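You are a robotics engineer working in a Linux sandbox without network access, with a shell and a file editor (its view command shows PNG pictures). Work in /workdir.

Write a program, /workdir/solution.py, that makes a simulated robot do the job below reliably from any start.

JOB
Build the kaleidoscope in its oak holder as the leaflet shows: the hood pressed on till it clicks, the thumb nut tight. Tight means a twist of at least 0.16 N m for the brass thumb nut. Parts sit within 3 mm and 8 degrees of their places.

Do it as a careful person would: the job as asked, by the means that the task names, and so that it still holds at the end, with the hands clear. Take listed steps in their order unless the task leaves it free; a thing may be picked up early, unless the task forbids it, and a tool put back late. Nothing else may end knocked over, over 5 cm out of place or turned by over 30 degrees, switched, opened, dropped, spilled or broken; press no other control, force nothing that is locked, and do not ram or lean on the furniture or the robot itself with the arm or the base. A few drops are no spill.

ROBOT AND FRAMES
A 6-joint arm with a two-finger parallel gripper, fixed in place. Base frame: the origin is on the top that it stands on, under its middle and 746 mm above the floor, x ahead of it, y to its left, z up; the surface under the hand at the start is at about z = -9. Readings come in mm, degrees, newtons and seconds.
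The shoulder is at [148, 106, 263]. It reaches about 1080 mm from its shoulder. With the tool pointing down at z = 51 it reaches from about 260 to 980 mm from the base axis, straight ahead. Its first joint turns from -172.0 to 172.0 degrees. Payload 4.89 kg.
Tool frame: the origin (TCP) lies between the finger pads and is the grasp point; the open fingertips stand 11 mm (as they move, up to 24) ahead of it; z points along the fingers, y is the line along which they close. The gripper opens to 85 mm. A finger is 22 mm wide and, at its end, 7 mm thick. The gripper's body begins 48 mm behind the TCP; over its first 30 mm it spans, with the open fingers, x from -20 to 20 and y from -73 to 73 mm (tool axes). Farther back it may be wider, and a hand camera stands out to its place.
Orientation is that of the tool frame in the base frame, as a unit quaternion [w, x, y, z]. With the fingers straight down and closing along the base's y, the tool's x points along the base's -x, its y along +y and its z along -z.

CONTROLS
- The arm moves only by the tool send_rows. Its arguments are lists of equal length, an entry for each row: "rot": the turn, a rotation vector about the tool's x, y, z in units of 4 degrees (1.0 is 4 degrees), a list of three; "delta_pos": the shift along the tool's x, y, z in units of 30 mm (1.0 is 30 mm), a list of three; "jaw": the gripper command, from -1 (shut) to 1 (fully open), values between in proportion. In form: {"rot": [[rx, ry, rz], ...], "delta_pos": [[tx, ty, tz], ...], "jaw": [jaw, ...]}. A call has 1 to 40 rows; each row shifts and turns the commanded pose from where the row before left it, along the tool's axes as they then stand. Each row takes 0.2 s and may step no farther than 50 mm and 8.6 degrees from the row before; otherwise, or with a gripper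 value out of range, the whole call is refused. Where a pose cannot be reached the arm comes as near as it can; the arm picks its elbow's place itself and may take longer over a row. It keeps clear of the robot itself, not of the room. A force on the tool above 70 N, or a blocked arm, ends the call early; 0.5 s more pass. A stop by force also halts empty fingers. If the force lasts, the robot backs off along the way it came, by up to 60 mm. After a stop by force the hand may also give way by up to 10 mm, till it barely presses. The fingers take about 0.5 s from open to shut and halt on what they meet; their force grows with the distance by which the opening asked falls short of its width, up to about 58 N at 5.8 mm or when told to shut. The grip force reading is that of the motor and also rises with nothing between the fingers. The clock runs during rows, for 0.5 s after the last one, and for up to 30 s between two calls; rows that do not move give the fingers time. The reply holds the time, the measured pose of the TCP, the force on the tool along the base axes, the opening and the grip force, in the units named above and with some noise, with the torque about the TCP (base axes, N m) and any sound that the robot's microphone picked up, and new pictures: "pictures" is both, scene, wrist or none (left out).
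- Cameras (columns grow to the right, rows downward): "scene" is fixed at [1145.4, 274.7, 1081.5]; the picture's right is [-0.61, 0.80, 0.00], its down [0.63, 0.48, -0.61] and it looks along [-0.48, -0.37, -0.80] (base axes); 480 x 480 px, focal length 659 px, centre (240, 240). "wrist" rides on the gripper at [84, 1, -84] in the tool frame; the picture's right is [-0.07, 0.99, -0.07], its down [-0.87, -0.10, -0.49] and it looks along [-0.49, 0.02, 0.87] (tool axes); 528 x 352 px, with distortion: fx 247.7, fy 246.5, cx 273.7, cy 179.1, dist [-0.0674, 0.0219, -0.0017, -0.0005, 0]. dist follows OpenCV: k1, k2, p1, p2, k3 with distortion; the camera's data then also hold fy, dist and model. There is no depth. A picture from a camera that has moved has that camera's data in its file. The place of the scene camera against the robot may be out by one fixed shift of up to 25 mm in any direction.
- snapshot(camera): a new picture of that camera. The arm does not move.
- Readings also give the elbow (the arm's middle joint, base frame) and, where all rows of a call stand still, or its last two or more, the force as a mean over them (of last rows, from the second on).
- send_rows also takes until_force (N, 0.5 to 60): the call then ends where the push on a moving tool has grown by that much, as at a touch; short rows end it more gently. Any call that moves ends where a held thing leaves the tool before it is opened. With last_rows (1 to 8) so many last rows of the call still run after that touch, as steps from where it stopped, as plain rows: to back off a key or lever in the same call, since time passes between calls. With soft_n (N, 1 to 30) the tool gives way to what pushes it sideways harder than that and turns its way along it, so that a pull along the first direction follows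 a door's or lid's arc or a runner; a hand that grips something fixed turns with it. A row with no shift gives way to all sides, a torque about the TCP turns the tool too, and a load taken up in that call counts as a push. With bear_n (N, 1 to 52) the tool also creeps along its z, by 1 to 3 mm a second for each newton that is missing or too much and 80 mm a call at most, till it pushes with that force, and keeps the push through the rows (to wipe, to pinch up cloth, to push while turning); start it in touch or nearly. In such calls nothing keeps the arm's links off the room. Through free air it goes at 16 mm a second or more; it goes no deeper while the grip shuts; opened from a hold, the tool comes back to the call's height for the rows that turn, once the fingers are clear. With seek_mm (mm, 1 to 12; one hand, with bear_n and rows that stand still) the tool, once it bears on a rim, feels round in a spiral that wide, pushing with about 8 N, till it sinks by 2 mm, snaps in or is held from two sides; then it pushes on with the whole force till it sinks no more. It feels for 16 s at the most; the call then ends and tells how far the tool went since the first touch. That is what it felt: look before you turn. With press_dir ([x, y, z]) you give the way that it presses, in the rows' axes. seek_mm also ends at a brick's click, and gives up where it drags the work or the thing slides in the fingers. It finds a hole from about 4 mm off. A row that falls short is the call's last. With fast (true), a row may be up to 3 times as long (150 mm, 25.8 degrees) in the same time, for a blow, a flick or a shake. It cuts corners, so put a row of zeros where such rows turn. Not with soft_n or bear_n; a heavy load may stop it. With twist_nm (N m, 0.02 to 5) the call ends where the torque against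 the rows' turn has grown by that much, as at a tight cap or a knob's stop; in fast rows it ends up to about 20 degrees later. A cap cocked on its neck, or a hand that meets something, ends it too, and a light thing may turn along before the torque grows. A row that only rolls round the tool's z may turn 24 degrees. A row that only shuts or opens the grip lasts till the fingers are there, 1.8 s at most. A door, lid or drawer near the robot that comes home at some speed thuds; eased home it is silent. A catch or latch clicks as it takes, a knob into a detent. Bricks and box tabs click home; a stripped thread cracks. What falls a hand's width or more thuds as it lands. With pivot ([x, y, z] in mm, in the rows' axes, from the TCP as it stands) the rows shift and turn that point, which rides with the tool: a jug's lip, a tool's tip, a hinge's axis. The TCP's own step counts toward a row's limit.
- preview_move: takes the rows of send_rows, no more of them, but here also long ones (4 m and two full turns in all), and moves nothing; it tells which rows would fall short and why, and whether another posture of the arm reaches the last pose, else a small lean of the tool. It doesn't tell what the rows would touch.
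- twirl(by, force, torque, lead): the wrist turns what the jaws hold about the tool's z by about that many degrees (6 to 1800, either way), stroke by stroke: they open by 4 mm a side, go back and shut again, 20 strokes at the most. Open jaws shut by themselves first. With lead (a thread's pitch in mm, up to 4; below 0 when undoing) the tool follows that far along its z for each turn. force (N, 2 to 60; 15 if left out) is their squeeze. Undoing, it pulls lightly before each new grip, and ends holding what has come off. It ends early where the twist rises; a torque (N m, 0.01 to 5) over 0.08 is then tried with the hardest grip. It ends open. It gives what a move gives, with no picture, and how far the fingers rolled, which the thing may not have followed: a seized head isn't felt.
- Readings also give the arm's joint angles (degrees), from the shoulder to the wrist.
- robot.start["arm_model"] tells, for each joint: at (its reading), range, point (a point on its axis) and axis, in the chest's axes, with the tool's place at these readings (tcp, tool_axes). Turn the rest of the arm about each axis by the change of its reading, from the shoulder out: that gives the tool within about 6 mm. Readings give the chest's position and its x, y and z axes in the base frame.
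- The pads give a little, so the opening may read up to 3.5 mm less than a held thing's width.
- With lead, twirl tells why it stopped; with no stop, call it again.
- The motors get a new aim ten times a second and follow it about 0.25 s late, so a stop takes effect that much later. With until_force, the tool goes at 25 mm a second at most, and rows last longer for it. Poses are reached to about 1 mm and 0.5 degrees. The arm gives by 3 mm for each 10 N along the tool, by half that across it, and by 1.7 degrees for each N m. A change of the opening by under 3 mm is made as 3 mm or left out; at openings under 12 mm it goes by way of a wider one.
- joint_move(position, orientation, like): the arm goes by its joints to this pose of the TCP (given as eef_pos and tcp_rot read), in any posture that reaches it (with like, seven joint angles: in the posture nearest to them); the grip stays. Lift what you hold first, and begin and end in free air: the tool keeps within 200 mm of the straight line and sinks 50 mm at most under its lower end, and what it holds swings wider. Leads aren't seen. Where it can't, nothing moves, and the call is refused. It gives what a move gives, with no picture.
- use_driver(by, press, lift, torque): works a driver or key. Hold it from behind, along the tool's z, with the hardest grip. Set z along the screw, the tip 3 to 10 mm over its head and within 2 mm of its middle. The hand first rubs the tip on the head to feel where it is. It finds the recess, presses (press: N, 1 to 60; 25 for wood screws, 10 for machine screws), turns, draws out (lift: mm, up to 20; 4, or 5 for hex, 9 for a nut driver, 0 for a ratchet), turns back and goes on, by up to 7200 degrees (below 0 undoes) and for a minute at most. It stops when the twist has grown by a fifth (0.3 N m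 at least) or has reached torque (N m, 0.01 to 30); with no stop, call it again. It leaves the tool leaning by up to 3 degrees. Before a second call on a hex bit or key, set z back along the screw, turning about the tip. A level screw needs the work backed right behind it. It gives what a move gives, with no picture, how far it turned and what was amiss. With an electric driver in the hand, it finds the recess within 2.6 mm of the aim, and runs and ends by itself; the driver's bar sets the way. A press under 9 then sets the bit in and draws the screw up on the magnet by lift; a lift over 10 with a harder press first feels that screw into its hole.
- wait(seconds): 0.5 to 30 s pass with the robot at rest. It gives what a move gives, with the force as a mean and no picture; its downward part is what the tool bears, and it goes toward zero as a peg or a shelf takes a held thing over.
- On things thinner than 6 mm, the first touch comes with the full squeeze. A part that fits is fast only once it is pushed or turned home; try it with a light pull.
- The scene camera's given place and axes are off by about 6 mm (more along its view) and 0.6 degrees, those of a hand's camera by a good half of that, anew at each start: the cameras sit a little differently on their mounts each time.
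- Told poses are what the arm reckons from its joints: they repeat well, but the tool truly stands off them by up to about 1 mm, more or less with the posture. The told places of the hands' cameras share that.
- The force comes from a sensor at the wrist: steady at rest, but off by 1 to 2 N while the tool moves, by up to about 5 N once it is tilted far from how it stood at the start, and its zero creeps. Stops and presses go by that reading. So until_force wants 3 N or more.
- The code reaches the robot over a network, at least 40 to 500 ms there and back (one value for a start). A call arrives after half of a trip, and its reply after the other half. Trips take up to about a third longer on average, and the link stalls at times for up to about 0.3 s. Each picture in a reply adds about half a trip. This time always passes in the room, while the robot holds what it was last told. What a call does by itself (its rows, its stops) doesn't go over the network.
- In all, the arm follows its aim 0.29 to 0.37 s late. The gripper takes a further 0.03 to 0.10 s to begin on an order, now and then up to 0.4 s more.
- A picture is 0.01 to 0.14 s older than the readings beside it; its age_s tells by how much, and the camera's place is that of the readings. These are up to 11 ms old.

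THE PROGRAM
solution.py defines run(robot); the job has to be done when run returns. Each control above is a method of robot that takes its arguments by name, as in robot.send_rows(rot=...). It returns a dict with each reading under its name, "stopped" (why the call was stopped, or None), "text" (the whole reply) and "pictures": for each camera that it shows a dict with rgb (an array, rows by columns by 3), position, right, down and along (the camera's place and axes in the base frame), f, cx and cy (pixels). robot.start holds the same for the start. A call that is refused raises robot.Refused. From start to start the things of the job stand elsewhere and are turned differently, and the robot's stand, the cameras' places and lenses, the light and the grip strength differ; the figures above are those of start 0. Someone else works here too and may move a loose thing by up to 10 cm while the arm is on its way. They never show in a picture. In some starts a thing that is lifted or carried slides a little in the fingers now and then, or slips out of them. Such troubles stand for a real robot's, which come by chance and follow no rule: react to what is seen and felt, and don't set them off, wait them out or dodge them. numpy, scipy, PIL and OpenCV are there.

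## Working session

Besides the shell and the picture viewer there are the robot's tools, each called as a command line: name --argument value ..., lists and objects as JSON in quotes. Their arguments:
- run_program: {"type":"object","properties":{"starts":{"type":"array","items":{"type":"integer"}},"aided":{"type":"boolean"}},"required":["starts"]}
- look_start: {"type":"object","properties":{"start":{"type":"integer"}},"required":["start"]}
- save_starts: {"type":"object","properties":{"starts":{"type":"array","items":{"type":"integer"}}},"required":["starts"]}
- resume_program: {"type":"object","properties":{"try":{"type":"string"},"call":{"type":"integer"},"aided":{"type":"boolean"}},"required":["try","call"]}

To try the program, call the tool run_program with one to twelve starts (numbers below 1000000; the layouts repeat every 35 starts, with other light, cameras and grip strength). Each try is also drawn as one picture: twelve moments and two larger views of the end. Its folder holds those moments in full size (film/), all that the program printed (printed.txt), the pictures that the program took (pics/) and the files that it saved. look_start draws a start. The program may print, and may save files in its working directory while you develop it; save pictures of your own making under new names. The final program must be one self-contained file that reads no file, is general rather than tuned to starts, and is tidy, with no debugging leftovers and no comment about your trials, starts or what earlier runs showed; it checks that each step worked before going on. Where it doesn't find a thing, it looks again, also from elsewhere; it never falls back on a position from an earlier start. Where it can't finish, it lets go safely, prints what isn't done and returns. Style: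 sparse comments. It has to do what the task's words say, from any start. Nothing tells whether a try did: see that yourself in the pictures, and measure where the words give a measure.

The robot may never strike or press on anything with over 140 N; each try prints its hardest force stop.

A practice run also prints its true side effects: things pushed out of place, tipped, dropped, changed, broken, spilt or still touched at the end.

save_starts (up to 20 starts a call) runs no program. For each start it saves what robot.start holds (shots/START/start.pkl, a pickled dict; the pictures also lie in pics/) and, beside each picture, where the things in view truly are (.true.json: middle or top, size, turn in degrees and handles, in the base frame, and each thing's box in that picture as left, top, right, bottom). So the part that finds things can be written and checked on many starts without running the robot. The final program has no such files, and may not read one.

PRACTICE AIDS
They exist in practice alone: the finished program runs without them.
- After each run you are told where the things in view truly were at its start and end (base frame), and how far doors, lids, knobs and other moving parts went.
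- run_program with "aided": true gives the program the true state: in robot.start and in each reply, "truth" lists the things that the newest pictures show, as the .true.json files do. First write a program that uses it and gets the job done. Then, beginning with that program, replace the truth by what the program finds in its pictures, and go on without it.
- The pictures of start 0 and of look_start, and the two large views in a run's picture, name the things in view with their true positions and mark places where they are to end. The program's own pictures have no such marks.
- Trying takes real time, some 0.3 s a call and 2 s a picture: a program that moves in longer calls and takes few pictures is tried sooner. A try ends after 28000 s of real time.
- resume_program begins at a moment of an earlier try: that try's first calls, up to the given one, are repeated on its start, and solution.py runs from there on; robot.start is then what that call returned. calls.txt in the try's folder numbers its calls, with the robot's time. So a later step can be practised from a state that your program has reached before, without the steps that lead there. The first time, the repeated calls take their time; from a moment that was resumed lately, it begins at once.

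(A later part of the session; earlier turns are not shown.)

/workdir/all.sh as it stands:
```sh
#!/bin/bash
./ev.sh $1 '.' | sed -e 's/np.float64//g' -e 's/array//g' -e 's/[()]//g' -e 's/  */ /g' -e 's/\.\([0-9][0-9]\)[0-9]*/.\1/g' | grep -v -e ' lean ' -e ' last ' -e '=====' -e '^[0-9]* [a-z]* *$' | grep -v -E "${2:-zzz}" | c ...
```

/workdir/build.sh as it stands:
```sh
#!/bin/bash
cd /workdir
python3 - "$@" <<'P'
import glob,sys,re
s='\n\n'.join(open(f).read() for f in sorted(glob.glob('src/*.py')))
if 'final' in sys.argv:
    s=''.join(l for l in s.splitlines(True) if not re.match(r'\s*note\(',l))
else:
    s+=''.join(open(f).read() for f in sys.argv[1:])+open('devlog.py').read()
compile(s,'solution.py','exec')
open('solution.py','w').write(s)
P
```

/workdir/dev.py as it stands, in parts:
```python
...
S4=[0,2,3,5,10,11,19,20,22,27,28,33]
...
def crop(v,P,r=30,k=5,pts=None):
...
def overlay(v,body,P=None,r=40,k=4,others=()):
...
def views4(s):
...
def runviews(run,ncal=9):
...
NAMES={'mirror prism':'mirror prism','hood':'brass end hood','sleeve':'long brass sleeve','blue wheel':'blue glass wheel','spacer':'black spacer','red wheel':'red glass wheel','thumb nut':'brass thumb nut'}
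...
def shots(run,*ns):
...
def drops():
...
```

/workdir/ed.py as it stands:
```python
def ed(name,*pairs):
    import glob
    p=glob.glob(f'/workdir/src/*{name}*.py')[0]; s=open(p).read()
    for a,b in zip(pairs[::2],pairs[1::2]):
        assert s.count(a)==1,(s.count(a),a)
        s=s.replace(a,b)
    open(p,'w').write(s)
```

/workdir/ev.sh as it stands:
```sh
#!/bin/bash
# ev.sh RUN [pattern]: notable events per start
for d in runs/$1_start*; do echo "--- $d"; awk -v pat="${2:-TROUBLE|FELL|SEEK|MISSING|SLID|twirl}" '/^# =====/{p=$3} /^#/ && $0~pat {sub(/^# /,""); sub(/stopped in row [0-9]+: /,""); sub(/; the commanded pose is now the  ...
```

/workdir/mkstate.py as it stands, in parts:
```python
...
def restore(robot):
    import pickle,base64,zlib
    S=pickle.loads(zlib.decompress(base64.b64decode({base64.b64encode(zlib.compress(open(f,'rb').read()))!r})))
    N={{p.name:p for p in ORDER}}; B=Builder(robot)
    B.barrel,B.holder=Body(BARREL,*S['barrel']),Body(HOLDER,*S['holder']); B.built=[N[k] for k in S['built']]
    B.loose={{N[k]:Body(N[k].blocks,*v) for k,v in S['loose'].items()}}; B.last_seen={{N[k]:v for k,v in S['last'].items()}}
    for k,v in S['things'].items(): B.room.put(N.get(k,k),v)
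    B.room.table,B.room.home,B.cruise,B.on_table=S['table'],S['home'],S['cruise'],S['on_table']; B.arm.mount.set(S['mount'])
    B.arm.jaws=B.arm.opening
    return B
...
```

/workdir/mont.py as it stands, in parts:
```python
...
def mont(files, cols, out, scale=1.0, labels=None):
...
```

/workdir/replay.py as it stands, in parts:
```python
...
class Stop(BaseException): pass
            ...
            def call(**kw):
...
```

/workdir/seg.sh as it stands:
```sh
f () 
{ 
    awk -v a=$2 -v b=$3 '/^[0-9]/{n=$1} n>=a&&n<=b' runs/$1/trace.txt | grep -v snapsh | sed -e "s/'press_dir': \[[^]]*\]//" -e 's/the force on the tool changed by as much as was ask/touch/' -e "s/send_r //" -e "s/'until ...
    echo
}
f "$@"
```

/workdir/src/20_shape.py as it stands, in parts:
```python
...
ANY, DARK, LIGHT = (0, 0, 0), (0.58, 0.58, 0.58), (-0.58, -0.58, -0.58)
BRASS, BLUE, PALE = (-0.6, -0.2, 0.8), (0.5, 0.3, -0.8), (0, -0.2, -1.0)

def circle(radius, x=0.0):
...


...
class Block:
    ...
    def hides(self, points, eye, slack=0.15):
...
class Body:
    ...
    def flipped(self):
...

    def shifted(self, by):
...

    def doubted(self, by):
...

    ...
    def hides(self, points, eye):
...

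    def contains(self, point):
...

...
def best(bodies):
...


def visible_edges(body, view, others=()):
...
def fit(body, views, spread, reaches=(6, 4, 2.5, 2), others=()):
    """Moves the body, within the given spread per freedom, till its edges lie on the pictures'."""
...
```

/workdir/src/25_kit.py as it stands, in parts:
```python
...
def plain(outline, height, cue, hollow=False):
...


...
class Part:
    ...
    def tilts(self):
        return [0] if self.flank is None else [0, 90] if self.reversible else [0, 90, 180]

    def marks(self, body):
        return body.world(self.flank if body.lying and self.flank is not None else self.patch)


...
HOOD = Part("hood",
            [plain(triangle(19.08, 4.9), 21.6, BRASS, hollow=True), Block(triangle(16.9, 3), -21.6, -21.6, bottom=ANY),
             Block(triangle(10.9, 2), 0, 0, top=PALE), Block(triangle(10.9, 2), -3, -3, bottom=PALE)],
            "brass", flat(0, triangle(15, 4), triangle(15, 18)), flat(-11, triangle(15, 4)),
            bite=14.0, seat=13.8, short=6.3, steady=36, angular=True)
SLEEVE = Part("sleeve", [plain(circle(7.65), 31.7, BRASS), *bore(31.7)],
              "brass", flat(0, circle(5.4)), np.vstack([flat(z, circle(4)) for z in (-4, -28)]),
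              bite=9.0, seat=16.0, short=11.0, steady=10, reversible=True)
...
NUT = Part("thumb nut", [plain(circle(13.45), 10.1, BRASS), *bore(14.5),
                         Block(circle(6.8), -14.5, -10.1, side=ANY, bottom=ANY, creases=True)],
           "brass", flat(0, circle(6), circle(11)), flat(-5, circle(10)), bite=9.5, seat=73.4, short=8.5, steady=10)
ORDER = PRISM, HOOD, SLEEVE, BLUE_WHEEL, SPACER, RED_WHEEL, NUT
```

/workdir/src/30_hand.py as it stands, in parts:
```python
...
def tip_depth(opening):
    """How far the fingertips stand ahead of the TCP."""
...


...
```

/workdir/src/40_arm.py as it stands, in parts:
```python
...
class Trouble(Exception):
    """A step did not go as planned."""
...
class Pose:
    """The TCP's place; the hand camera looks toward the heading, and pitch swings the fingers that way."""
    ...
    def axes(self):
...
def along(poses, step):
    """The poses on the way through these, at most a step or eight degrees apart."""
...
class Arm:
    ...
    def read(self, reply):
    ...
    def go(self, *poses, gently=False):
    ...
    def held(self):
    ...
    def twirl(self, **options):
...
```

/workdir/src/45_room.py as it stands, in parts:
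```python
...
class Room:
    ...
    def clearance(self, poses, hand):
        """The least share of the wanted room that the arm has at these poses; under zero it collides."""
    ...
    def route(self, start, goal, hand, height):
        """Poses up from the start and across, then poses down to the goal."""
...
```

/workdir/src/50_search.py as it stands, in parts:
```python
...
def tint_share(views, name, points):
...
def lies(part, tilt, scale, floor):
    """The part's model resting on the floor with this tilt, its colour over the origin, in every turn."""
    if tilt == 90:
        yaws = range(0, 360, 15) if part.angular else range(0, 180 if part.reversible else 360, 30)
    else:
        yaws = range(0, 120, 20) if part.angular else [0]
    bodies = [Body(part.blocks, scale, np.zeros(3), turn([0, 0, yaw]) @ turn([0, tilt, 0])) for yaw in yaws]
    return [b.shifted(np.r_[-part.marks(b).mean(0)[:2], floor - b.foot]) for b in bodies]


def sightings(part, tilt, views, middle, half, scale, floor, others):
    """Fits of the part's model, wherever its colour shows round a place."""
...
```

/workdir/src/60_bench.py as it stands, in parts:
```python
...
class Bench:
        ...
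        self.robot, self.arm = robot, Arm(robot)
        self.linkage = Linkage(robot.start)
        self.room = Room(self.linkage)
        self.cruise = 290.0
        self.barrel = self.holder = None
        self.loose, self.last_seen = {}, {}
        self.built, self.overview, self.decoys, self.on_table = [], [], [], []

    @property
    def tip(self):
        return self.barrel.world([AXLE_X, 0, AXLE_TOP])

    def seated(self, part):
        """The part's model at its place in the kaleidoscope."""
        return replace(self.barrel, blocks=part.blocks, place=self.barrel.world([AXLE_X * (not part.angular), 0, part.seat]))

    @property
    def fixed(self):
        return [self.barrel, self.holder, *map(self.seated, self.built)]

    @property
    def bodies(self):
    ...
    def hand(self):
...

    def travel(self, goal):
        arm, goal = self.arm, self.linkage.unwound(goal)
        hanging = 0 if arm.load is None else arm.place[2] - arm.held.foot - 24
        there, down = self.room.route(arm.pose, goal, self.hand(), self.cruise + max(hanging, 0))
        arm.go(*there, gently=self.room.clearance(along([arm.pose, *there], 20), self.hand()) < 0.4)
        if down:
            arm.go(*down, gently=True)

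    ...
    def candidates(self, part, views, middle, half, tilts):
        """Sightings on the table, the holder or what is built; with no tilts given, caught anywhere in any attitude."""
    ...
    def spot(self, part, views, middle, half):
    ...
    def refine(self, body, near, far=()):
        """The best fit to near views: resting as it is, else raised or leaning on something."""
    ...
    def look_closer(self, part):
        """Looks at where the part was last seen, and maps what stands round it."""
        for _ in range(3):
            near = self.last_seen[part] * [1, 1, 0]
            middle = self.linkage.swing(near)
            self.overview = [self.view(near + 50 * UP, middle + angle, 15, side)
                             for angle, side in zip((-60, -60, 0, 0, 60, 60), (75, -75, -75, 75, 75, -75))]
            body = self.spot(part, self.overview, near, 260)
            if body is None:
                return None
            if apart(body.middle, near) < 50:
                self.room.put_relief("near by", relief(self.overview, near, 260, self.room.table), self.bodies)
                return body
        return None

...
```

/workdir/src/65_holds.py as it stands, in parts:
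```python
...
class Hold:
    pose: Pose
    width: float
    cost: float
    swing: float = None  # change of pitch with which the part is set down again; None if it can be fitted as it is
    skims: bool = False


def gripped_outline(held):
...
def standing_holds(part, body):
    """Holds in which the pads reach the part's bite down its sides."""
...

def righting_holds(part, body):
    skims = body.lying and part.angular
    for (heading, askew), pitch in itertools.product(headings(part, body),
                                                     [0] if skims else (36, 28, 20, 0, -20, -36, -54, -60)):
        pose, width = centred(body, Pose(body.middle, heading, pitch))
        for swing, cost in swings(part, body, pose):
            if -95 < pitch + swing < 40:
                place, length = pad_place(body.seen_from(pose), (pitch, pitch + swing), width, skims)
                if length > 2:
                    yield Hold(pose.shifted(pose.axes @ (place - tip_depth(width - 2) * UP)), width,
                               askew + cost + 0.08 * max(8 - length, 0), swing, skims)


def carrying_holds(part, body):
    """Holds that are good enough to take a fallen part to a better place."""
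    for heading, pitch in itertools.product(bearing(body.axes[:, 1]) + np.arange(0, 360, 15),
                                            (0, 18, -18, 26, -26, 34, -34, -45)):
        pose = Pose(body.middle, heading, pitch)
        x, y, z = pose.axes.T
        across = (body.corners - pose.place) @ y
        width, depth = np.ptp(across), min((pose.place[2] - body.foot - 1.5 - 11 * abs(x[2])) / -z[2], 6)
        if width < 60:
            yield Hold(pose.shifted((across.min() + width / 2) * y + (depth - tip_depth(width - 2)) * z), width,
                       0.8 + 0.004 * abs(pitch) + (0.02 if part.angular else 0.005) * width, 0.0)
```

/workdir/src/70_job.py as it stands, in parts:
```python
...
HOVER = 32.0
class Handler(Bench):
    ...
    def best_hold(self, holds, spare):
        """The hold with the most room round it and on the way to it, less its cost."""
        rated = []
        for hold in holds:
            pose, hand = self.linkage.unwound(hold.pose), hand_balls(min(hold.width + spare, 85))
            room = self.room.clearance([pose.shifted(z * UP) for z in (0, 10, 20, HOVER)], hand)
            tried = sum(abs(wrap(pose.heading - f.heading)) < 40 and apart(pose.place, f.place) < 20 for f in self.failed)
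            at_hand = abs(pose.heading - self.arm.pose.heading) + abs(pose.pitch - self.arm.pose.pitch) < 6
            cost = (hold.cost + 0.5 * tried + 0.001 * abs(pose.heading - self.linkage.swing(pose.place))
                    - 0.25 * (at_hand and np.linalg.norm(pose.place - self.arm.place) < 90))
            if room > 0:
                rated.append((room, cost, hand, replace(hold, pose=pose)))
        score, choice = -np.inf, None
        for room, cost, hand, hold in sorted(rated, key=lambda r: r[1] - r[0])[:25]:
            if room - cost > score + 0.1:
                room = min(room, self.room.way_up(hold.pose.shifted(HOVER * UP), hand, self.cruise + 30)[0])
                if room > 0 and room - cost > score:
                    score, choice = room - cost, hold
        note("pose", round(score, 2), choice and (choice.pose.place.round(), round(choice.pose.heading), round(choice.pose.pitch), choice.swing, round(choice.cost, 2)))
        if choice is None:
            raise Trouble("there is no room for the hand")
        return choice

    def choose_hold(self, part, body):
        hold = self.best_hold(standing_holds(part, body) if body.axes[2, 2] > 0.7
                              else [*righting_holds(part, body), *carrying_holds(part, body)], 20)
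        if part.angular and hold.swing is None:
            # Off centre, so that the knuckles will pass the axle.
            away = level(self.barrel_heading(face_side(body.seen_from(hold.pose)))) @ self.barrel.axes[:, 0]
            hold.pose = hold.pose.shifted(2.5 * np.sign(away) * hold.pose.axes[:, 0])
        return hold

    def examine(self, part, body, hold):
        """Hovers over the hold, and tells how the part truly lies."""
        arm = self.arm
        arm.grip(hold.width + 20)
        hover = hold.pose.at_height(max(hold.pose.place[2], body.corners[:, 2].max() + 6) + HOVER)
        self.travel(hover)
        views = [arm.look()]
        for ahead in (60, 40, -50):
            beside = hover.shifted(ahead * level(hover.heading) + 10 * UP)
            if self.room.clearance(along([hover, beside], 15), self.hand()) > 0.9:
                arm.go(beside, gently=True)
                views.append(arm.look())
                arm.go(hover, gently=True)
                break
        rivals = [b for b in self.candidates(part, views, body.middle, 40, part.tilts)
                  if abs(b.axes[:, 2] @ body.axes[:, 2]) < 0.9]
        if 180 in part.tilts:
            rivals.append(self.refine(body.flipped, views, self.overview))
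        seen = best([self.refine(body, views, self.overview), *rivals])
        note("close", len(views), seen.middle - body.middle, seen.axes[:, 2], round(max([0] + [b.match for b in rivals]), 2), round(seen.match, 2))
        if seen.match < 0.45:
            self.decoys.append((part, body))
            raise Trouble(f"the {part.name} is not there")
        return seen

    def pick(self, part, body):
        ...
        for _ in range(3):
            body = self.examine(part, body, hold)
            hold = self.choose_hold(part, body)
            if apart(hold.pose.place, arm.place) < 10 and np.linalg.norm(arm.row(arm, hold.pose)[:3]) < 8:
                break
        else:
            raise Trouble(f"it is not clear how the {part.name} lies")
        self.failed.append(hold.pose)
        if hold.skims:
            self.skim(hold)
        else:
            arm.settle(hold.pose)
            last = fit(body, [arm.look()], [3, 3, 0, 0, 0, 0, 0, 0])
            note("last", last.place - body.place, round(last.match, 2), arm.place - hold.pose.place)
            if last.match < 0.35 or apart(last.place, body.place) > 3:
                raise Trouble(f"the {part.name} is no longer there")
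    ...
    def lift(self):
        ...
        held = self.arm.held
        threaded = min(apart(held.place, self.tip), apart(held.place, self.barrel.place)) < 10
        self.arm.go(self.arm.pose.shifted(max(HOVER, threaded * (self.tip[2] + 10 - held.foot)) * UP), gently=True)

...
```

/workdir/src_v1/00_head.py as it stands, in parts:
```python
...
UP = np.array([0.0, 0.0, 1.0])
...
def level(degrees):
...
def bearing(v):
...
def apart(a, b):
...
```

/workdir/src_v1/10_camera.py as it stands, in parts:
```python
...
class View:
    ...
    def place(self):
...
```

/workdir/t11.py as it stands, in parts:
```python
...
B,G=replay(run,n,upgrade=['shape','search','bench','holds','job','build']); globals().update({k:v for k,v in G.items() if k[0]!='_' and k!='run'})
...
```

```bash
cd /workdir && python3 - <<'E'
from ed import ed
ed('bench','''        return [body for body in found if tint_share(views, part.tint, part.marks(body)) > 0.25
                and body.foot > self.room.table - 4 and not any(b.contains(body.middle) for b in (self.holder, *fixed[2:]))]
''','''        for body in found:
            if tint_share(views, part.tint, part.marks(body)) > 0.25 and body.foot > self.room.table - 4:
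                shown, whole = (sum(len(visible_edges(body, v, others)[0]) for v in views) for others in (fixed, ()))
                yield body.doubted(max(0.75 - shown / (whole + 1), 0) * (0.7 if tilts else 1.2))
''')
ed('shape','''    def contains(self, point):
        return self.hides(point[None], point + 0.01 * UP)[0]

''','')
E
cat >> t11.py <<'E'
    if tilts==[90]:
        import dev
        b=min(F,key=lambda b:apart(b.middle,np.array([561,-329,0] if '84' in run else [614,-342,0])))
        b=fit(b,V,[3,3,3,0,0,5,0,0]); print(b.middle,b.match,B.room.table,b.scale)
        dev.mont([dev.crop(v,b.middle,22,5) for v in V]+[dev.overlay(v,b,b.middle,22,5,B.fixed) for v in V],6,f'tmp/{run}.png')
E
python3 t11.py 022_start81 553 SLEEVE 566 578 > tmp/1.txt & python3 t11.py 022_start84 366 SLEEVE 379 391 > tmp/2.txt; wait; cat tmp/1.txt tmp/2.txt | grep -v ' \[0\]'
```

```text
022_start81 566 [90] 3 [([614.0, -342.0, -3.0], 0.77, 0.0), ([614.0, -342.0, 4.0], 0.7, 0.0), ([339.0, -368.0, -3.0], 0.55, 0.1), ([445.0, -186.0, -1.0], 0.53, 0.1)]
[ 613.7  -341.99   -3.52] 0.7648934070071186 -8.784759365877035 [0.88 0.88 0.97]
022_start81 566 None 7 [([614.0, -342.0, -4.0], 0.75, 0.0), ([583.0, -296.0, 114.0], 0.45, 0.1), ([554.0, -209.0, 2.0], 0.44, 0.1)]
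022_start81 578 [90] 3 [([614.0, -342.0, -3.0], 0.69, 0.0), ([613.0, -341.0, 6.0], 0.59, 0.0), ([339.0, -369.0, -3.0], 0.57, 0.1), ([361.0, -332.0, -4.0], 0.5, 0.1)]
[ 613.7  -342.43   -3.91] 0.5542978778336308 -8.784759365877035 [0.88 0.88 0.97]
022_start81 578 None 8 [([613.0, -343.0, -5.0], 0.73, 0.0), ([479.0, -485.0, 57.0], 0.73, 0.0)]
022_start84 379 [90] 3 [([528.0, -37.0, -4.0], 0.48, 0.1), ([581.0, -42.0, -5.0], 0.48, 0.1), ([561.0, -329.0, -4.0], 0.47, 0.0), ([605.0, -191.0, -2.0], 0.41, 0.1)]
[ 559.98 -329.01   -6.44] 0.49737260336702555 -9.417298822507949 [1.03 1.03 1.08]
022_start84 379 None 7 []
022_start84 391 [90] 3 [([527.0, -32.0, -2.0], 0.51, 0.1), ([580.0, -41.0, -5.0], 0.48, 0.1), ([532.0, -190.0, -3.0], 0.46, 0.1), ([560.0, -329.0, -5.0], 0.42, 0.0)]
[ 560.31 -330.33   -7.76] 0.35405404178573874 -9.417298822507949 [1.03 1.03 1.08]
022_start84 391 None 6 []
```

View /workdir/tmp/022_start84.png

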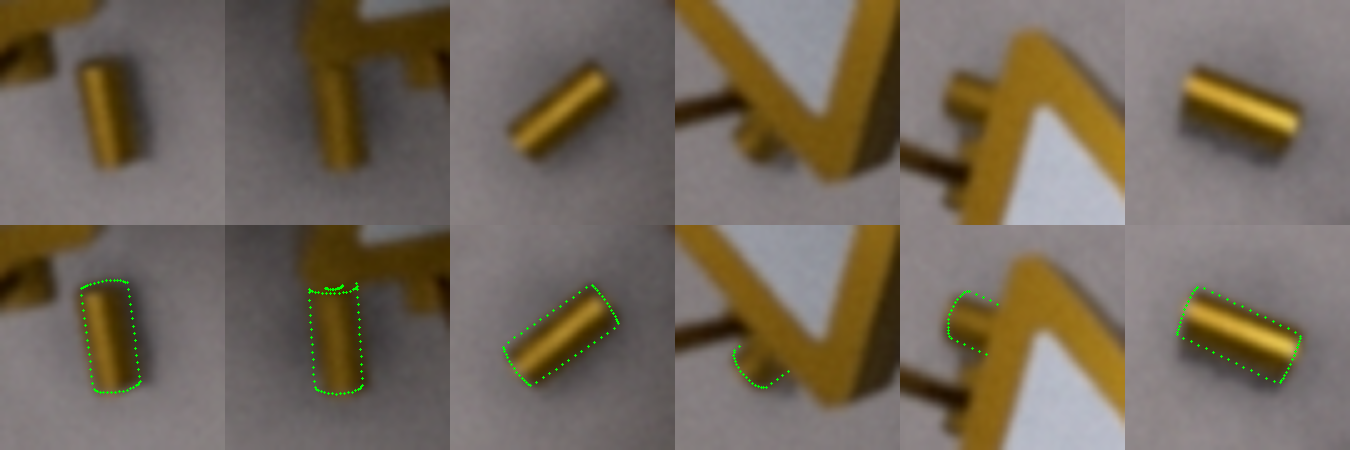

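```bash
cd /workdir && cat > t12.py <<'E'
from dev import *
import re
cases=[]
for s,p,t,V,scale,table in drops():
    if p.tint=='brass': cases.append((f'd{s}',p.name,int(round(t['tilt']/90))*90 if not(p.reversible and t['tilt']>135) else 0,np.array(t['centre']),V[:6],V[6:],scale,table))
for s in S4[:8]:
    V,T,scale,P=views4(s); table=T['blue glass wheel']['centre'][2]-T['blue glass wheel']['size'][2]/2
    for p in (HOOD,SLEEVE,NUT): cases.append((f's{s}',p.name,0,np.array(T[NAMES[p.name]]['centre']),V[:9],[],scale,table))
for run,n,c,scale,table in (('022_start84',391,[561,-329,-2],[1.03,1.03,1.08],-9.4),('022_start81',578,[615,-342,-2],[.88,.88,.97],-8.8)):
    L,V=runviews(run,22); cases.append((run[-2:],'sleeve',90,np.array(c),[V[i] for i in V if n-12<i<=n],[],np.array(scale),table))
kit=open('src/25_kit.py').read(); R={}
for cue in ((-.6,-.2,.8),(-.42,-.1,.9),(-.25,0,.95),(0,0,1)):
    BRASS=cue; exec(kit)
    for tag,name,tilt,c,F,N,scale,table in cases:
        p=[p for p in ORDER if p.name==name][0]
        S=[b for b in sightings(p,tilt,F,c,200,scale,table,[]) if tint_share(F,p.tint,p.marks(b))>.25]
        b=best(b for b in S if apart(b.middle,c)<20); f=best(b for b in S if apart(b.middle,c)>20)
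        if b: R.setdefault((name,tilt,cue),[]).append([b.match,f.match if f else 0,fit(b,N,[3,3,.3,0,0,3,0,0]).match if N else np.nan,apart(b.middle,c)])
for k in sorted(R): a=np.array(R[k]); print(k,len(a),'true min/mean',a[:,0].min().round(2),a[:,0].mean().round(2),'false max/mean',a[:,1].max().round(2),a[:,1].mean().round(2),'near',np.nanmean(a[:,2]).round(2),'err',a[:,3].mean().round(2))
E
python3 t12.py 2>&1 | grep -v -i -e warn -e 'for k'
```

```text
('hood', 0, (-0.6, -0.2, 0.8)) 8 true min/mean 0.78 0.86 false max/mean 0.4 0.19 near nan err 7.23
('hood', 0, (-0.42, -0.1, 0.9)) 8 true min/mean 0.9 0.92 false max/mean 0.42 0.24 near nan err 7.27
('hood', 0, (-0.25, 0, 0.95)) 8 true min/mean 0.77 0.88 false max/mean 0.39 0.24 near nan err 7.29
('hood', 0, (0, 0, 1)) 8 true min/mean 0.65 0.84 false max/mean 0.37 0.25 near nan err 7.24
('hood', 90, (-0.6, -0.2, 0.8)) 1 true min/mean 0.84 0.84 false max/mean 0.37 0.37 near 0.77 err 0.56
('hood', 90, (-0.42, -0.1, 0.9)) 1 true min/mean 0.88 0.88 false max/mean 0.41 0.41 near 0.62 err 0.48
('hood', 90, (-0.25, 0, 0.95)) 1 true min/mean 0.83 0.83 false max/mean 0.44 0.44 near 0.58 err 0.47
('hood', 90, (0, 0, 1)) 1 true min/mean 0.75 0.75 false max/mean 0.47 0.47 near 0.53 err 0.49
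('sleeve', 0, (-0.6, -0.2, 0.8)) 8 true min/mean 0.78 0.84 false max/mean 0.51 0.41 near nan err 0.89
('sleeve', 0, (-0.42, -0.1, 0.9)) 8 true min/mean 0.83 0.89 false max/mean 0.57 0.45 near nan err 0.81
('sleeve', 0, (-0.25, 0, 0.95)) 8 true min/mean 0.79 0.86 false max/mean 0.55 0.46 near nan err 0.82
('sleeve', 0, (0, 0, 1)) 8 true min/mean 0.7 0.82 false max/mean 0.55 0.45 near nan err 0.81
('sleeve', 90, (-0.6, -0.2, 0.8)) 5 true min/mean 0.34 0.57 false max/mean 0.53 0.49 near 0.69 err 0.89
('sleeve', 90, (-0.42, -0.1, 0.9)) 5 true min/mean 0.49 0.74 false max/mean 0.53 0.49 near 0.82 err 0.83
('sleeve', 90, (-0.25, 0, 0.95)) 5 true min/mean 0.52 0.71 false max/mean 0.56 0.49 near 0.77 err 0.79
('sleeve', 90, (0, 0, 1)) 5 true min/mean 0.52 0.68 false max/mean 0.6 0.5 near 0.71 err 0.7
('thumb nut', 0, (-0.6, -0.2, 0.8)) 8 true min/mean 0.83 0.88 false max/mean 0.53 0.43 near nan err 0.97
('thumb nut', 0, (-0.42, -0.1, 0.9)) 8 true min/mean 0.84 0.92 false max/mean 0.62 0.46 near nan err 1.0
('thumb nut', 0, (-0.25, 0, 0.95)) 8 true min/mean 0.76 0.89 false max/mean 0.6 0.46 near nan err 0.96
('thumb nut', 0, (0, 0, 1)) 8 true min/mean 0.71 0.86 false max/mean 0.63 0.47 near nan err 0.93
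('thumb nut', 90, (-0.6, -0.2, 0.8)) 1 true min/mean 0.73 0.73 false max/mean 0.56 0.56 near 0.74 err 3.1
('thumb nut', 90, (-0.42, -0.1, 0.9)) 1 true min/mean 0.82 0.82 false max/mean 0.6 0.6 near 0.75 err 3.16
('thumb nut', 90, (-0.25, 0, 0.95)) 1 true min/mean 0.83 0.83 false max/mean 0.61 0.61 near 0.73 err 3.17
('thumb nut', 90, (0, 0, 1)) 1 true min/mean 0.83 0.83 false max/mean 0.63 0.63 near 0.72 err 3.18
('thumb nut', 180, (-0.6, -0.2, 0.8)) 1 true min/mean 0.83 0.83 false max/mean 0.42 0.42 near 0.77 err 0.35
('thumb nut', 180, (-0.42, -0.1, 0.9)) 1 true min/mean 0.84 0.84 false max/mean 0.42 0.42 near 0.82 err 0.33
('thumb nut', 180, (-0.25, 0, 0.95)) 1 true min/mean 0.84 0.84 false max/mean 0.43 0.43 near 0.83 err 0.32
('thumb nut', 180, (0, 0, 1)) 1 true min/mean 0.83 0.83 false max/mean 0.44 0.44 near 0.84 err 0.3
```

```bash
cd /workdir && python3 - <<'E'
from ed import ed
ed('shape','BRASS, BLUE, PALE = (-0.6, -0.2, 0.8), (0.5, 0.3, -0.8), (0, -0.2, -1.0)','BRASS, SHADED_BRASS, BLUE, PALE = (-0.6, -0.2, 0.8), (-0.42, -0.1, 0.9), (0.5, 0.3, -0.8), (0, -0.2, -1.0)')
ed('kit','plain(circle(7.65), 31.7, BRASS)','plain(circle(7.65), 31.7, SHADED_BRASS)',
'''        return [0] if self.flank is None else [0, 90] if self.reversible else [0, 90, 180]
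''','''        return [0, 162] if self.is_wheel else [0, 90] if self.reversible else [0, 90, 180]
''','''    @property
    def tilts(self):''','''    @property
    def is_wheel(self):
        return self.flank is None

    @property
    def tilts(self):''','body.lying and self.flank is not None','body.lying and not self.is_wheel')
ed('search','    if tilt == 90:','    if tilt % 180:')
ed('holds','    skims: bool = False\n','    skims: bool = False\n    arc: list = None  # the way on which the fingertips tip the part over instead of gripping it\n',
'''def righting_holds(part, body):
    skims = body.lying and part.angular
''','''def righting_holds(part, body):
    skims = body.lying and part.angular
''',
'''        if width < 60:
''','''        if width < 60 and not (part.angular and body.lying and abs(y @ body.axes[:, 2]) < 0.65):
''')
open('src/65_holds.py','a').write('''

def tipping_holds(body):
    """Ways to hook the fingertips under the high edge of an upturned wheel and tip it over its low edge."""
    uphill, span = bearing(body.axes[:, 2]), 100 * body.scale[0]
    pivot = (body.flipped.place - 0.49 * span * level(uphill)) * [1, 1, 0] + body.foot * UP
    for askew, pitch in itertools.product((0, 20, -20, 40, -40), (-52, -60)):
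        pose = Pose(pivot, uphill + askew, pitch)
        pose = pose.shifted(-pose.axes @ [11, 0, tip_depth(20)])
        edge = 22 * pose.axes[2, 0] + 1.5
        arc = [pose.shifted(0.87 * span * (np.cos(a) * level(uphill) + np.sin(a) * UP))
               for a in np.linspace(edge / (0.87 * span), np.radians(108), 12)]
        yield Hold(arc[0].shifted(25 * level(uphill)), 0.0, 0.01 * abs(askew), arc=arc)
''')
ed('job','''        hold = self.best_hold(standing_holds(part, body) if body.axes[2, 2] > 0.7
                              else [*righting_holds(part, body), *carrying_holds(part, body)], 20)
''','''        if body.axes[2, 2] > 0.7:
            holds = standing_holds(part, body)
        elif part.is_wheel:
            holds = tipping_holds(body)
        elif part.angular and body.foot > self.room.table + 4:
            holds = carrying_holds(part, body)
        else:
            holds = [*righting_holds(part, body), *carrying_holds(part, body)]
        hold = self.best_hold(holds, 20)
''','for z in (0, 10, 20, HOVER)], hand)','for z in (0, 10, 20, HOVER)] + (hold.arc or []), hand)',
'''        rivals = [b for b in self.candidates(part, views, body.middle, 40, part.tilts)
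                  if abs(b.axes[:, 2] @ body.axes[:, 2]) < 0.9]
        if 180 in part.tilts:
            rivals.append(self.refine(body.flipped, views, self.overview))
        seen = best([self.refine(body, views, self.overview), *rivals])
''','''        rival = best(b for b in self.candidates(part, views, body.middle, 40, part.tilts)
                     if -0.9 - (not part.reversible) < b.axes[:, 2] @ body.axes[:, 2] < 0.9)
        rivals = [self.refine(b, views, self.overview) for b in (rival, 180 in part.tilts and body.flipped) if b]
        seen = best([self.refine(body, views, self.overview), *rivals])
''',
'''        if hold.skims:
''','''        if hold.arc:
            arm.go(hold.pose, *map(self.linkage.unwound, hold.arc), gently=True)
            return False
        if hold.skims:
''',
'''        threaded = min(apart(held.place, self.tip), apart(held.place, self.barrel.place)) < 10
''','''        threaded = apart(held.middle, self.tip) < 45 and held.place[2] > self.barrel.place[2] - 20
''')
ed('bench','''        for _ in range(3):
            near = self.last_seen[part] * [1, 1, 0]
''','''        for again in range(4):
            near = self.last_seen[part] * [1, 1, 0]
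''','''            body = self.spot(part, self.overview, near, 260)
''','''            body = self.spot(part, self.overview, near, 260 if again < 3 else 34)
''',
'''        there, down = self.room.route(arm.pose, goal, self.hand(), self.cruise + max(hanging, 0))
''','''        there, down = self.room.route(arm.pose, goal, self.hand(), self.cruise + max(hanging, 0))
        if arm.load is not None:
            there = self.round_the_barrel([arm.pose, *there])
''','''    def travel(self, goal):''','''    def round_the_barrel(self, way):
        """Bends the last stretch, so that what is carried does not pass over the axle."""
        start, end = way[-2:]
        nearest = min(along([start, end], 10), key=lambda pose: apart(pose.place, self.tip))
        gap = apart(nearest.place, self.tip)
        bend = nearest.shifted((90 - gap) * level(bearing(nearest.place - self.tip)))
        needed = gap + 8 < min(apart(start.place, self.tip), apart(end.place, self.tip), 80) and apart(start.place, end.place) > 90
        free = needed and self.room.clearance(along([start, bend, end], 15), self.hand()) > 0.5
        return way[1:-1] + [bend] * int(free) + [end]

    def travel(self, goal):''')
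E
python3 mkstate.py 022_start85 253
```

```text
(no output)
```

resume_program --try "022_start85" --call 253

```text
start 85: the program crashed; ended at 464 s after 3 calls; force stops 0; side effects: rose gem3 was pushed out of place; scope cool was dropped, not set down; picture: runs/023_start85/film.png
truly, at the start (base frame, mm): mirror prism middle [386.0, -767.0, 63.0], turned -17.0 degrees; long brass sleeve middle [267.0, -792.0, 9.0], turned -85.0 degrees; blue glass wheel middle [229.0, -433.0, 2.0], turned 61.0 degrees; black spacer middle [488.0, -486.0, -2.0], turned -52.0 degrees; red glass wheel middle [80.0, -603.0, 2.0], turned -42.0 degrees; brass end hood middle [450.0, -611.0, 4.0], turned -77.0 degrees; brass thumb nut middle [516.0, -700.0, 1.0], turned -77.0 degrees
truly, at the end (base frame, mm): long brass sleeve middle [281.0, -677.0, 136.0], turned -149.0 degrees; blue glass wheel middle [143.0, -642.0, 2.0], turned -129.0 degrees; black spacer middle [488.0, -486.0, -2.0], turned -52.0 degrees; red glass wheel middle [37.0, -597.0, 2.0], turned -36.0 degrees; brass end hood middle [294.0, -651.0, 139.0], turned -99.0 degrees; brass thumb nut middle [516.0, -700.0, 1.0], turned -77.0 degrees; kaleidoscope barrel middle [300.0, -654.0, 105.0], turned 141.0 degrees; kaleidoscope leaflet middle [65.0, -884.0, 122.0], turned 141.0 degrees; purple glass petal middle [30.0, -476.0, 5.0], turned 99.0 degrees
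Traceback (most recent call last):
  File "solution.py", line 1758, in run
    try: _run(L)
         ~~~~^^^
  File "solution.py", line 1734, in run
    B=restore(robot); part=ORDER[len(B.built)]; B.let_go(part)
                                                ~~~~~~~~^^^^^^
  File "solution.py", line 1517, in let_go
    arm.go(*self.room.way_up(arm.pose, self.hand(), self.cruise)[1], gently=True)
    ~~~~~~^^^^^^^^^^^^^^^^^^^^^^^^^^^^^^^^^^^^^^^^^^^^^^^^^^^^^^^^^^^^^^^^^^^^^^^
  File "solution.py", line 655, in go
    self.send([self.row(a, b) for a, b in zip(way, way[1:])] + [self.STILL],
    ~~~~~~~~~^^^^^^^^^^^^^^^^^^^^^^^^^^^^^^^^^^^^^^^^^^^^^^^^^^^^^^^^^^^^^^^
  File "solution.py", line 642, in send
    self.read(self.robot.send_rows(rot=(some[:, :3] / 4).tolist(), delta_pos=(some[:, 3:] / 30).tolist(),
              ~~~~~~~~~~~~~~~~~~~~^^^^^^^^^^^^^^^^^^^^^^^^^^^^^^^^^^^^^^^^^^^^^^^^^^^^^^^^^^^^^^^^^^^^^^^
  File "solution.py", line 1743, in call
    r=getattr(s._r,name)(**kw); s.log.append((name,kw,r)); s.n+=1
Refused: 1.0047058823529413 is not a number from -1 to 1
```

```bash
cd /workdir; ./all.sh 023 'in hand'
```

```text
--- runs/023_start85
```

```bash
cd /workdir && sed -i 's/B.arm.jaws=B.arm.opening/B.arm.jaws=min(B.arm.opening,85)/' mkstate.py && python3 - <<'E'
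from ed import ed
ed('arm','''            self.read(self.robot.send_rows(rot=(some[:, :3] / 4).tolist(), delta_pos=(some[:, 3:] / 30).tolist(),
                                           jaw=[self.jaws / 42.5 - 1] * len(some), **options))
''','''            self.call(self.robot.send_rows, rot=(some[:, :3] / 4).tolist(), delta_pos=(some[:, 3:] / 30).tolist(),
                      jaw=[self.jaws / 42.5 - 1] * len(some), **options)
''','self.read(self.robot.twirl(**options))','self.call(self.robot.twirl, **options)',
'''    def send(self, rows''','''    def call(self, control, **arguments):
        try:
            self.read(control(**arguments))
        except self.robot.Refused as refusal:
            raise Trouble(f"a call was refused ({refusal})") from refusal

    def send(self, rows''')
E
python3 mkstate.py 022_start85 253
```

```text
(no output)
```

resume_program --try "022_start85" --call 253

```text
start 85: the program ran to its end; ended at 996 s after 226 calls; force stops 0; side effects: rose gem3 was pushed out of place; scope cool was dropped, not set down; picture: runs/024_start85/film.png
truly, at the start (base frame, mm): mirror prism middle [386.0, -767.0, 63.0], turned -17.0 degrees; long brass sleeve middle [267.0, -792.0, 9.0], turned -85.0 degrees; blue glass wheel middle [229.0, -433.0, 2.0], turned 61.0 degrees; black spacer middle [488.0, -486.0, -2.0], turned -52.0 degrees; red glass wheel middle [80.0, -603.0, 2.0], turned -42.0 degrees; brass end hood middle [450.0, -611.0, 4.0], turned -77.0 degrees; brass thumb nut middle [516.0, -700.0, 1.0], turned -77.0 degrees
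truly, at the end (base frame, mm): long brass sleeve middle [281.0, -677.0, 136.0], turned -149.0 degrees; blue glass wheel middle [143.0, -642.0, 2.0], turned -129.0 degrees; black spacer middle [488.0, -486.0, -2.0], turned -52.0 degrees; red glass wheel middle [37.0, -597.0, 2.0], turned -36.0 degrees; brass end hood middle [294.0, -651.0, 139.0], turned -99.0 degrees; brass thumb nut middle [516.0, -700.0, 1.0], turned -77.0 degrees; kaleidoscope barrel middle [300.0, -654.0, 105.0], turned 141.0 degrees; kaleidoscope leaflet middle [65.0, -884.0, 122.0], turned 141.0 degrees; purple glass petal middle [30.0, -476.0, 5.0], turned 99.0 degrees; pink glass lozenge middle [-71.0, -526.0, 4.0], turned 80.0 degrees; orange glass petal middle [132.0, -326.0, 5.0], turned 109.0 degrees
With the blue wheel: there is no room for the hand.
With the blue wheel: there is no room for the hand.
With the blue wheel: there is no room for the hand.
With the blue wheel: there is no room for the hand.
With the blue wheel: there is no room for the hand.
With the blue wheel: there is no room for the hand.
With the blue wheel: there is no clear way.
With the blue wheel: there is no room for the hand.
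With the blue wheel: there is no room for the hand.
With the blue wheel: there is no room for the hand.
FAILED the blue wheel could not be fitted
```

```bash
cd /workdir && ./all.sh 024 'in hand' | head -40
```

```text
--- runs/024_start85
14 blue spot blue wheel [ 143.79, -642.63, 3.88], 0.75, [0., 0., 1.]
26 blue spot blue wheel [ 143.65, -642.64, 4.73], 0.8, [0., 0., 1.]
26 blue pose 1.0 [ 144., -643., 25.], -90, 0, None, 0.0
33 blue close 2 [ 2.86 -1.3 -4.48] [ 0.28 -0.13 -0.95] 0.85 0.85
33 blue pose -inf None
33 blue TROUBLE there is no room for the hand [ 143.7 -642.6 57.2]
47 blue spot blue wheel [ 143.6 , -642.66, 4.83], 0.8, [0., 0., 1.]
47 blue pose 1.0 [ 144., -643., 25.], -90, 0, None, 0.0
54 blue close 2 [-1.46 -2.44 -4.31] [-0.18 -0.25 -0.95] 0.87 0.87
54 blue pose -inf None
54 blue TROUBLE there is no room for the hand [ 143.4 -642.5 57.1]
68 blue spot blue wheel [ 143.59, -642.64, 4.52], 0.8, [0., 0., 1.]
68 blue pose 1.0 [ 144., -643., 25.], -90, 0, None, 0.0
75 blue close 2 [-1.74 -2.32 -3.55] [-0.18 -0.25 -0.95] 0.85 0.85
75 blue pose -inf None
75 blue TROUBLE there is no room for the hand [ 142.9 -643.3 56.9]
89 blue spot blue wheel [ 143.54, -642.72, 4.47], 0.79, [0., 0., 1.]
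89 blue pose 1.0 [ 144., -643., 25.], -90, 0, None, 0.0
96 blue close 2 [-1.43 -2.54 -3.91] [-0.16 -0.27 -0.95] 0.79 0.79
96 blue pose -inf None
96 blue TROUBLE there is no room for the hand [ 143.4 -642.3 56.7]
110 blue spot blue wheel [ 143.68, -642.58, 4.58], 0.79, [0., 0., 1.]
110 blue pose 1.0 [ 144., -643., 25.], -90, 0, None, 0.0
117 blue close 2 [-1.97 -2.33 -3.91] [-0.2 -0.24 -0.95] 0.87 0.87
117 blue pose -inf None
117 blue TROUBLE there is no room for the hand [ 144. -642.7 57.3]
131 blue spot blue wheel [ 143.67, -642.65, 4.4 ], 0.8, [0., 0., 1.]
131 blue pose 1.0 [ 144., -643., 25.], -90, 0, None, 0.0
138 blue close 2 [-1.49 -2.69 -4.33] [-0.17 -0.26 -0.95] 0.87 0.87
138 blue pose -inf None
138 blue TROUBLE there is no room for the hand [ 143.5 -642.5 56.5]
152 blue spot blue wheel [ 143.63, -642.64, 4.76], 0.79, [0., 0., 1.]
152 blue pose 1.0 [ 144., -643., 25.], -90, 0, None, 0.0
159 blue close 2 [ 2.88 -1.47 -4.65] [ 0.28 -0.14 -0.95] 0.86 0.86
159 blue pose -0.18 [ 218., -690., 15.], -47, -52, None, 0.2
160 blue route -0.26 [ 1. -0.38 0.26]
160 blue TROUBLE there is no clear way [ 143.5 -643.4 56.4]
174 blue spot blue wheel [ 143.65, -642.61, 4.89], 0.8, [0., 0., 1.]
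174 blue pose 1.0 [ 144., -643., 25.], -90, 0, None, 0.0
```

```bash
cd /workdir && python3 - <<'E'
from ed import ed
s=open('src/65_holds.py').read(); open('src/65_holds.py','w').write(s[:s.index('\n\ndef tipping_holds')])
ed('holds','    arc: list = None  # the way on which the fingertips tip the part over instead of gripping it\n','')
ed('kit','[0, 162] if self.is_wheel','[0] if self.is_wheel')
ed('search','    if tilt % 180:','    if tilt == 90:')
ed('job','''        elif part.is_wheel:
            holds = tipping_holds(body)
''','','        if body.axes[2, 2] > 0.7:\n            holds','        if body.axes[2, 2] > 0.7 or part.is_wheel:\n            holds',' + (hold.arc or [])','',
'''        if hold.arc:
            arm.go(hold.pose, *map(self.linkage.unwound, hold.arc), gently=True)
            return False
''','')
E
python3 mkstate.py 022_start84 366 & python3 mkstate.py 022_start86 139; wait; python3 mkstate.py 022_start82 139
```

```text
(no output)
```

resume_program --try "022_start82" --call 139

```text
start 82: the program ran to its end; ended at 1388 s after 489 calls; force stops 0; side effects: scope barrel tipped; scope barrel is out of what held it; picture: runs/025_start82/film.png
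truly, at the start (base frame, mm): mirror prism middle [575.0, -346.0, 65.0], turned 3.0 degrees; long brass sleeve middle [578.0, -398.0, 11.0], turned 116.0 degrees; blue glass wheel middle [338.0, -321.0, 3.0], turned -87.0 degrees; black spacer middle [449.0, -200.0, 0.0], turned -49.0 degrees; red glass wheel middle [460.0, -83.0, 3.0], turned -8.0 degrees; brass end hood middle [835.0, -208.0, 6.0], turned 171.0 degrees; brass thumb nut middle [513.0, -403.0, 2.0], turned -52.0 degrees; copper patina bottle middle [667.0, -116.0, 63.0], turned 17.0 degrees; kaleidoscope barrel middle [533.0, -262.0, 108.0], turned 178.0 degrees; orange glass petal middle [279.0, -182.0, 4.0], turned -151.0 degrees
truly, at the end (base frame, mm): mirror prism middle [442.0, -339.0, 16.0], turned -105.0 degrees; long brass sleeve middle [560.0, -420.0, 2.0], turned 139.0 degrees; blue glass wheel middle [322.0, -318.0, 3.0], turned -85.0 degrees; black spacer middle [449.0, -200.0, 0.0], turned -49.0 degrees; red glass wheel middle [460.0, -83.0, 3.0], turned -8.0 degrees; brass end hood middle [570.0, -343.0, 6.0], turned -49.0 degrees; brass thumb nut middle [513.0, -403.0, 2.0], turned -52.0 degrees; kaleidoscope leaflet middle [522.0, -539.0, 119.0], turned 178.0 degrees; kaleidoscope barrel middle [469.0, -348.0, 13.0], turned 77.0 degrees; grinder coolant bottle middle [803.0, -372.0, 63.0], turned 128.0 degrees; copper patina bottle middle [667.0, -116.0, 63.0], turned 17.0 degrees; purple glass petal middle [260.0, -271.0, 4.0], turned 164.0 degrees; orange glass petal middle [279.0, -182.0, 4.0], turned -151.0 degrees; pink glass lozenge middle [234.0, -375.0, 5.0], turned 178.0 degrees
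With the hood: stopped in row 5: the held thing left the tool; the commanded pose is now the measured one.
FAILED the hood could not be fitted
```

```bash
cd /workdir && ./all.sh 025 'in hand' | head -30; python3 mkstate.py 022_start84 366
```

```text
--- runs/025_start82
14 hood spot hood [ 534.75, -297.79, 183.64], 0.57, [ 0.47, -0.84, 0.27]
14 hood pose -0.58 [ 534., -296., 201.], 28, 0, 0.0, 1.5
20 hood close 2 [ 0.07 0.07 -0.02] [-0.47 0.84 -0.27] 0.76 0.76
20 hood pose -0.33 [ 534., -296., 201.], 28, 0, 0.0, 1.5
30 hood TROUBLE the held thing left the tool [ 533.7 -296.4 260.2]
39 hood in place hood [1.12 1.65 5.82] 0.15
45 hood in place hood [ 2.19 0.72 -0.44] 0.14
58 hood spot hood [ 591.36, -420.05, 6.33], 0.56, [ 0., 0., -1.]
70 hood spot hood [ 588.91, -416.64, 13.06], 0.67, [-0.37, 0.13, -0.92]
70 hood pose -0.98 [ 583., -414., 27.], -111, 0, 0.0, 1.92
77 hood close 2 [0.18 0.21 0.05] [-0.37 0.13 -0.92] 0.57 0.79
77 hood pose -0.73 [ 583., -414., 27.], -111, 0, 0.0, 1.92
87 hood SLID [-0.94 0.09 0.89]
87 hood pose 1.66 [ 797., -226., 27.], -20, 0, None, -0.67
95 hood set down 0.78
111 hood spot hood [ 798.99, -220.32, 6.96], 0.81, [ 0., 0., -1.]
111 hood pose 0.95 [ 806., -217., 22.], -81, 28, -90.0, 0.0
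118 hood close 2 [ 0.2 0.2 -0.7] [ 0. 0. -1.] 0.64 0.84
118 hood pose 1.2 [ 806., -217., 21.], -81, 28, -90.0, 0.0
128 hood pose 1.56 [ 761., -223., 27.], 60, -62, None, -0.65
136 hood set down 1.09
152 hood spot hood [ 759.12, -240.57, 12.69], 0.89, [-0.51, -0.86, 0. ]
152 hood pose 0.72 [ 759., -241., 17.], 60, 0, -53.99, 0.19
159 hood close 2 [ 0.08 -0. 0.48] [-0.51 -0.86 0. ] 0.69 0.87
159 hood pose 0.97 [ 759., -241., 18.], 60, 0, -53.99, 0.19
170 hood pose 1.45 [ 740., -240., 14.], 60, -54, None, -0.72
178 hood set down 1.24
194 hood spot hood [ 740.93, -239.12, 5.82], 0.9, [0., 0., 1.]
194 hood pose 0.94 [ 744., -245., 24.], 28, 0, None, 0.0
```

resume_program --try "022_start84" --call 366

```text
start 84: the program ran to its end; ended at 1126 s after 94 calls; force stops 0; side effects: none; picture: runs/026_start84/film.png
truly, at the start (base frame, mm): mirror prism middle [876.0, -190.0, 66.0], turned -29.0 degrees; long brass sleeve middle [704.0, -185.0, 8.0], turned 128.0 degrees; blue glass wheel middle [369.0, -307.0, 0.0], turned -127.0 degrees; black spacer middle [688.0, -253.0, -4.0], turned -101.0 degrees; red glass wheel middle [556.0, -21.0, 0.0], turned -141.0 degrees; brass end hood middle [752.0, -294.0, 3.0], turned 78.0 degrees; brass thumb nut middle [775.0, -209.0, -1.0], turned -173.0 degrees; pink glass lozenge middle [250.0, -367.0, 2.0], turned -165.0 degrees; purple glass petal middle [272.0, -306.0, 2.0], turned -159.0 degrees; grinder coolant bottle middle [402.0, -134.0, 65.0], turned 93.0 degrees; yellow glass petal middle [160.0, -443.0, 2.0], turned 174.0 degrees; kaleidoscope barrel middle [571.0, -240.0, 112.0], turned -173.0 degrees; pink glass lozenge middle [155.0, -302.0, 2.0], turned 128.0 degrees; teal glass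 lozenge middle [185.0, -228.0, 2.0], turned 160.0 degrees; orange glass petal middle [273.0, -170.0, 2.0], turned -164.0 degrees
truly, at the end (base frame, mm): long brass sleeve middle [575.0, -270.0, 147.0], turned -143.0 degrees; blue glass wheel middle [369.0, -307.0, 0.0], turned -127.0 degrees; black spacer middle [688.0, -253.0, -4.0], turned -101.0 degrees; red glass wheel middle [556.0, -21.0, 0.0], turned -141.0 degrees; brass end hood middle [564.0, -243.0, 149.0], turned -53.0 degrees; brass thumb nut middle [775.0, -209.0, -1.0], turned -173.0 degrees; kaleidoscope barrel middle [571.0, -240.0, 112.0], turned -173.0 degrees; kaleidoscope leaflet middle [588.0, -572.0, 124.0], turned -173.0 degrees; grinder coolant bottle middle [402.0, -134.0, 65.0], turned 93.0 degrees; purple glass petal middle [272.0, -306.0, 2.0], turned -159.0 degrees; pink glass lozenge middle [250.0, -367.0, 2.0], turned -165.0 degrees; orange glass petal middle [273.0, -170.0, 2.0], turned -164.0 degrees
added sleeve
```

```bash
cd /workdir && ./all.sh 026 'in hand' | head -30
```

```text
--- runs/026_start84
14 sleeve spot sleeve [ 560.94, -328.86, -3.45], 0.77, [-0.12, 0.99, 0. ]
14 sleeve pose 0.53 [ 562., -338., 17.], 97, 20, -85.0, 0.09
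18 sleeve close 1 [-0.14 1.36 0.14] [-0.11 0.99 0. ] 0.23 0.86
18 sleeve pose 0.84 [ 562., -337., 17.], 96, 20, -85.0, 0.09
28 sleeve pose 1.96 [715., -88., 20.], 40, -65, None, -1.02
36 sleeve set down -1.37
52 sleeve spot sleeve [702.71, -97.39, 8.29], 0.87, [0., 0., 1.]
52 sleeve pose 0.99 [703., -97., 40.], -15, 0, None, 0.0
59 sleeve close 2 [-0.08 -0.32 -0.11] [0. 0. 1.] 0.21 0.84
59 sleeve pose 1.24 [703., -98., 40.], -15, 0, None, 0.0
81 sleeve sunk sleeve 74.8 [ 0.71 -0.32]
82 sleeve seek 0.7 [-0.49 -0.62]
92 sleeve in place sleeve [-0.53 -0.69 -0.33] 0.61
```

```bash
cd /workdir; ./seg.sh 025_start82 21 32 150 | grep -v '^#'; python3 - <<'E'
from dev import *
L=pickle.load(open('runs/025_start82/log.pkl','rb')); ks=[i for i in range(15,37) if L[i][0]=='snapshot']; print(ks)
mont(shots('025_start82',*ks[:6]),3,'tmp/a.png',0.8)
E
```

```text
21 5 {7} 333.4 [534.0, -295.8, 205.7] F [-0.5, -0.7, 0.7] T [0.11, -0.04, 0.04] o 55.2 0.0  
22 2 {5} 334.6 [534.0, -295.8, 204.5] F [-0.6, -0.3, 0.0] T [0.06, -0.06, 0.03] o 55.2 0.0  
23 2 {5} 335.8 [534.1, -295.8, 202.4] F [-0.4, -0.4, -0.1] T [0.07, -0.03, 0.02] o 55.2 0.0  
24 2 {5} 337.1 [534.1, -295.8, 201.4] F [-0.2, 0.2, 0.2] T [-0.01, 0.01, 0.02] o 55.2 0.1  
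26 3  338.9 [534.1, -295.8, 201.4] F [0.1, -0.3, 1.0] T [0.08, 0.07, 0.03] o 31.2 0.3  
27 3  340.5 [534.2, -296.0, 201.8] F [0.6, -1.3, 1.4] T [0.06, 0.07, 0.02] o 26.4 0.2  
28 3  341.9 [534.3, -296.3, 201.8] F [1.1, -1.9, 2.6] T [-0.01, 0.02, 0.01] o 25.6 20.6  
30 5 {7} 345.8 [533.7, -296.4, 260.2] F [0.3, 0.3, 0.0] T [-0.02, 0.07, 0.01] o 22.7 0.3 stopped in row 5: the held thing left the tool; the commanded
31 3  347.4 [533.7, -296.5, 260.2] F [0.6, 0.5, -0.2] T [-0.06, 0.1, 0.01] o 38.7 0.3  
32 3 {7} 348.8 [533.6, -296.4, 260.2] F [0.0, -0.1, -0.6] T [0.03, 0.02, 0.01] o 38.7 0.2  

[17, 19, 25, 29, 35]
```

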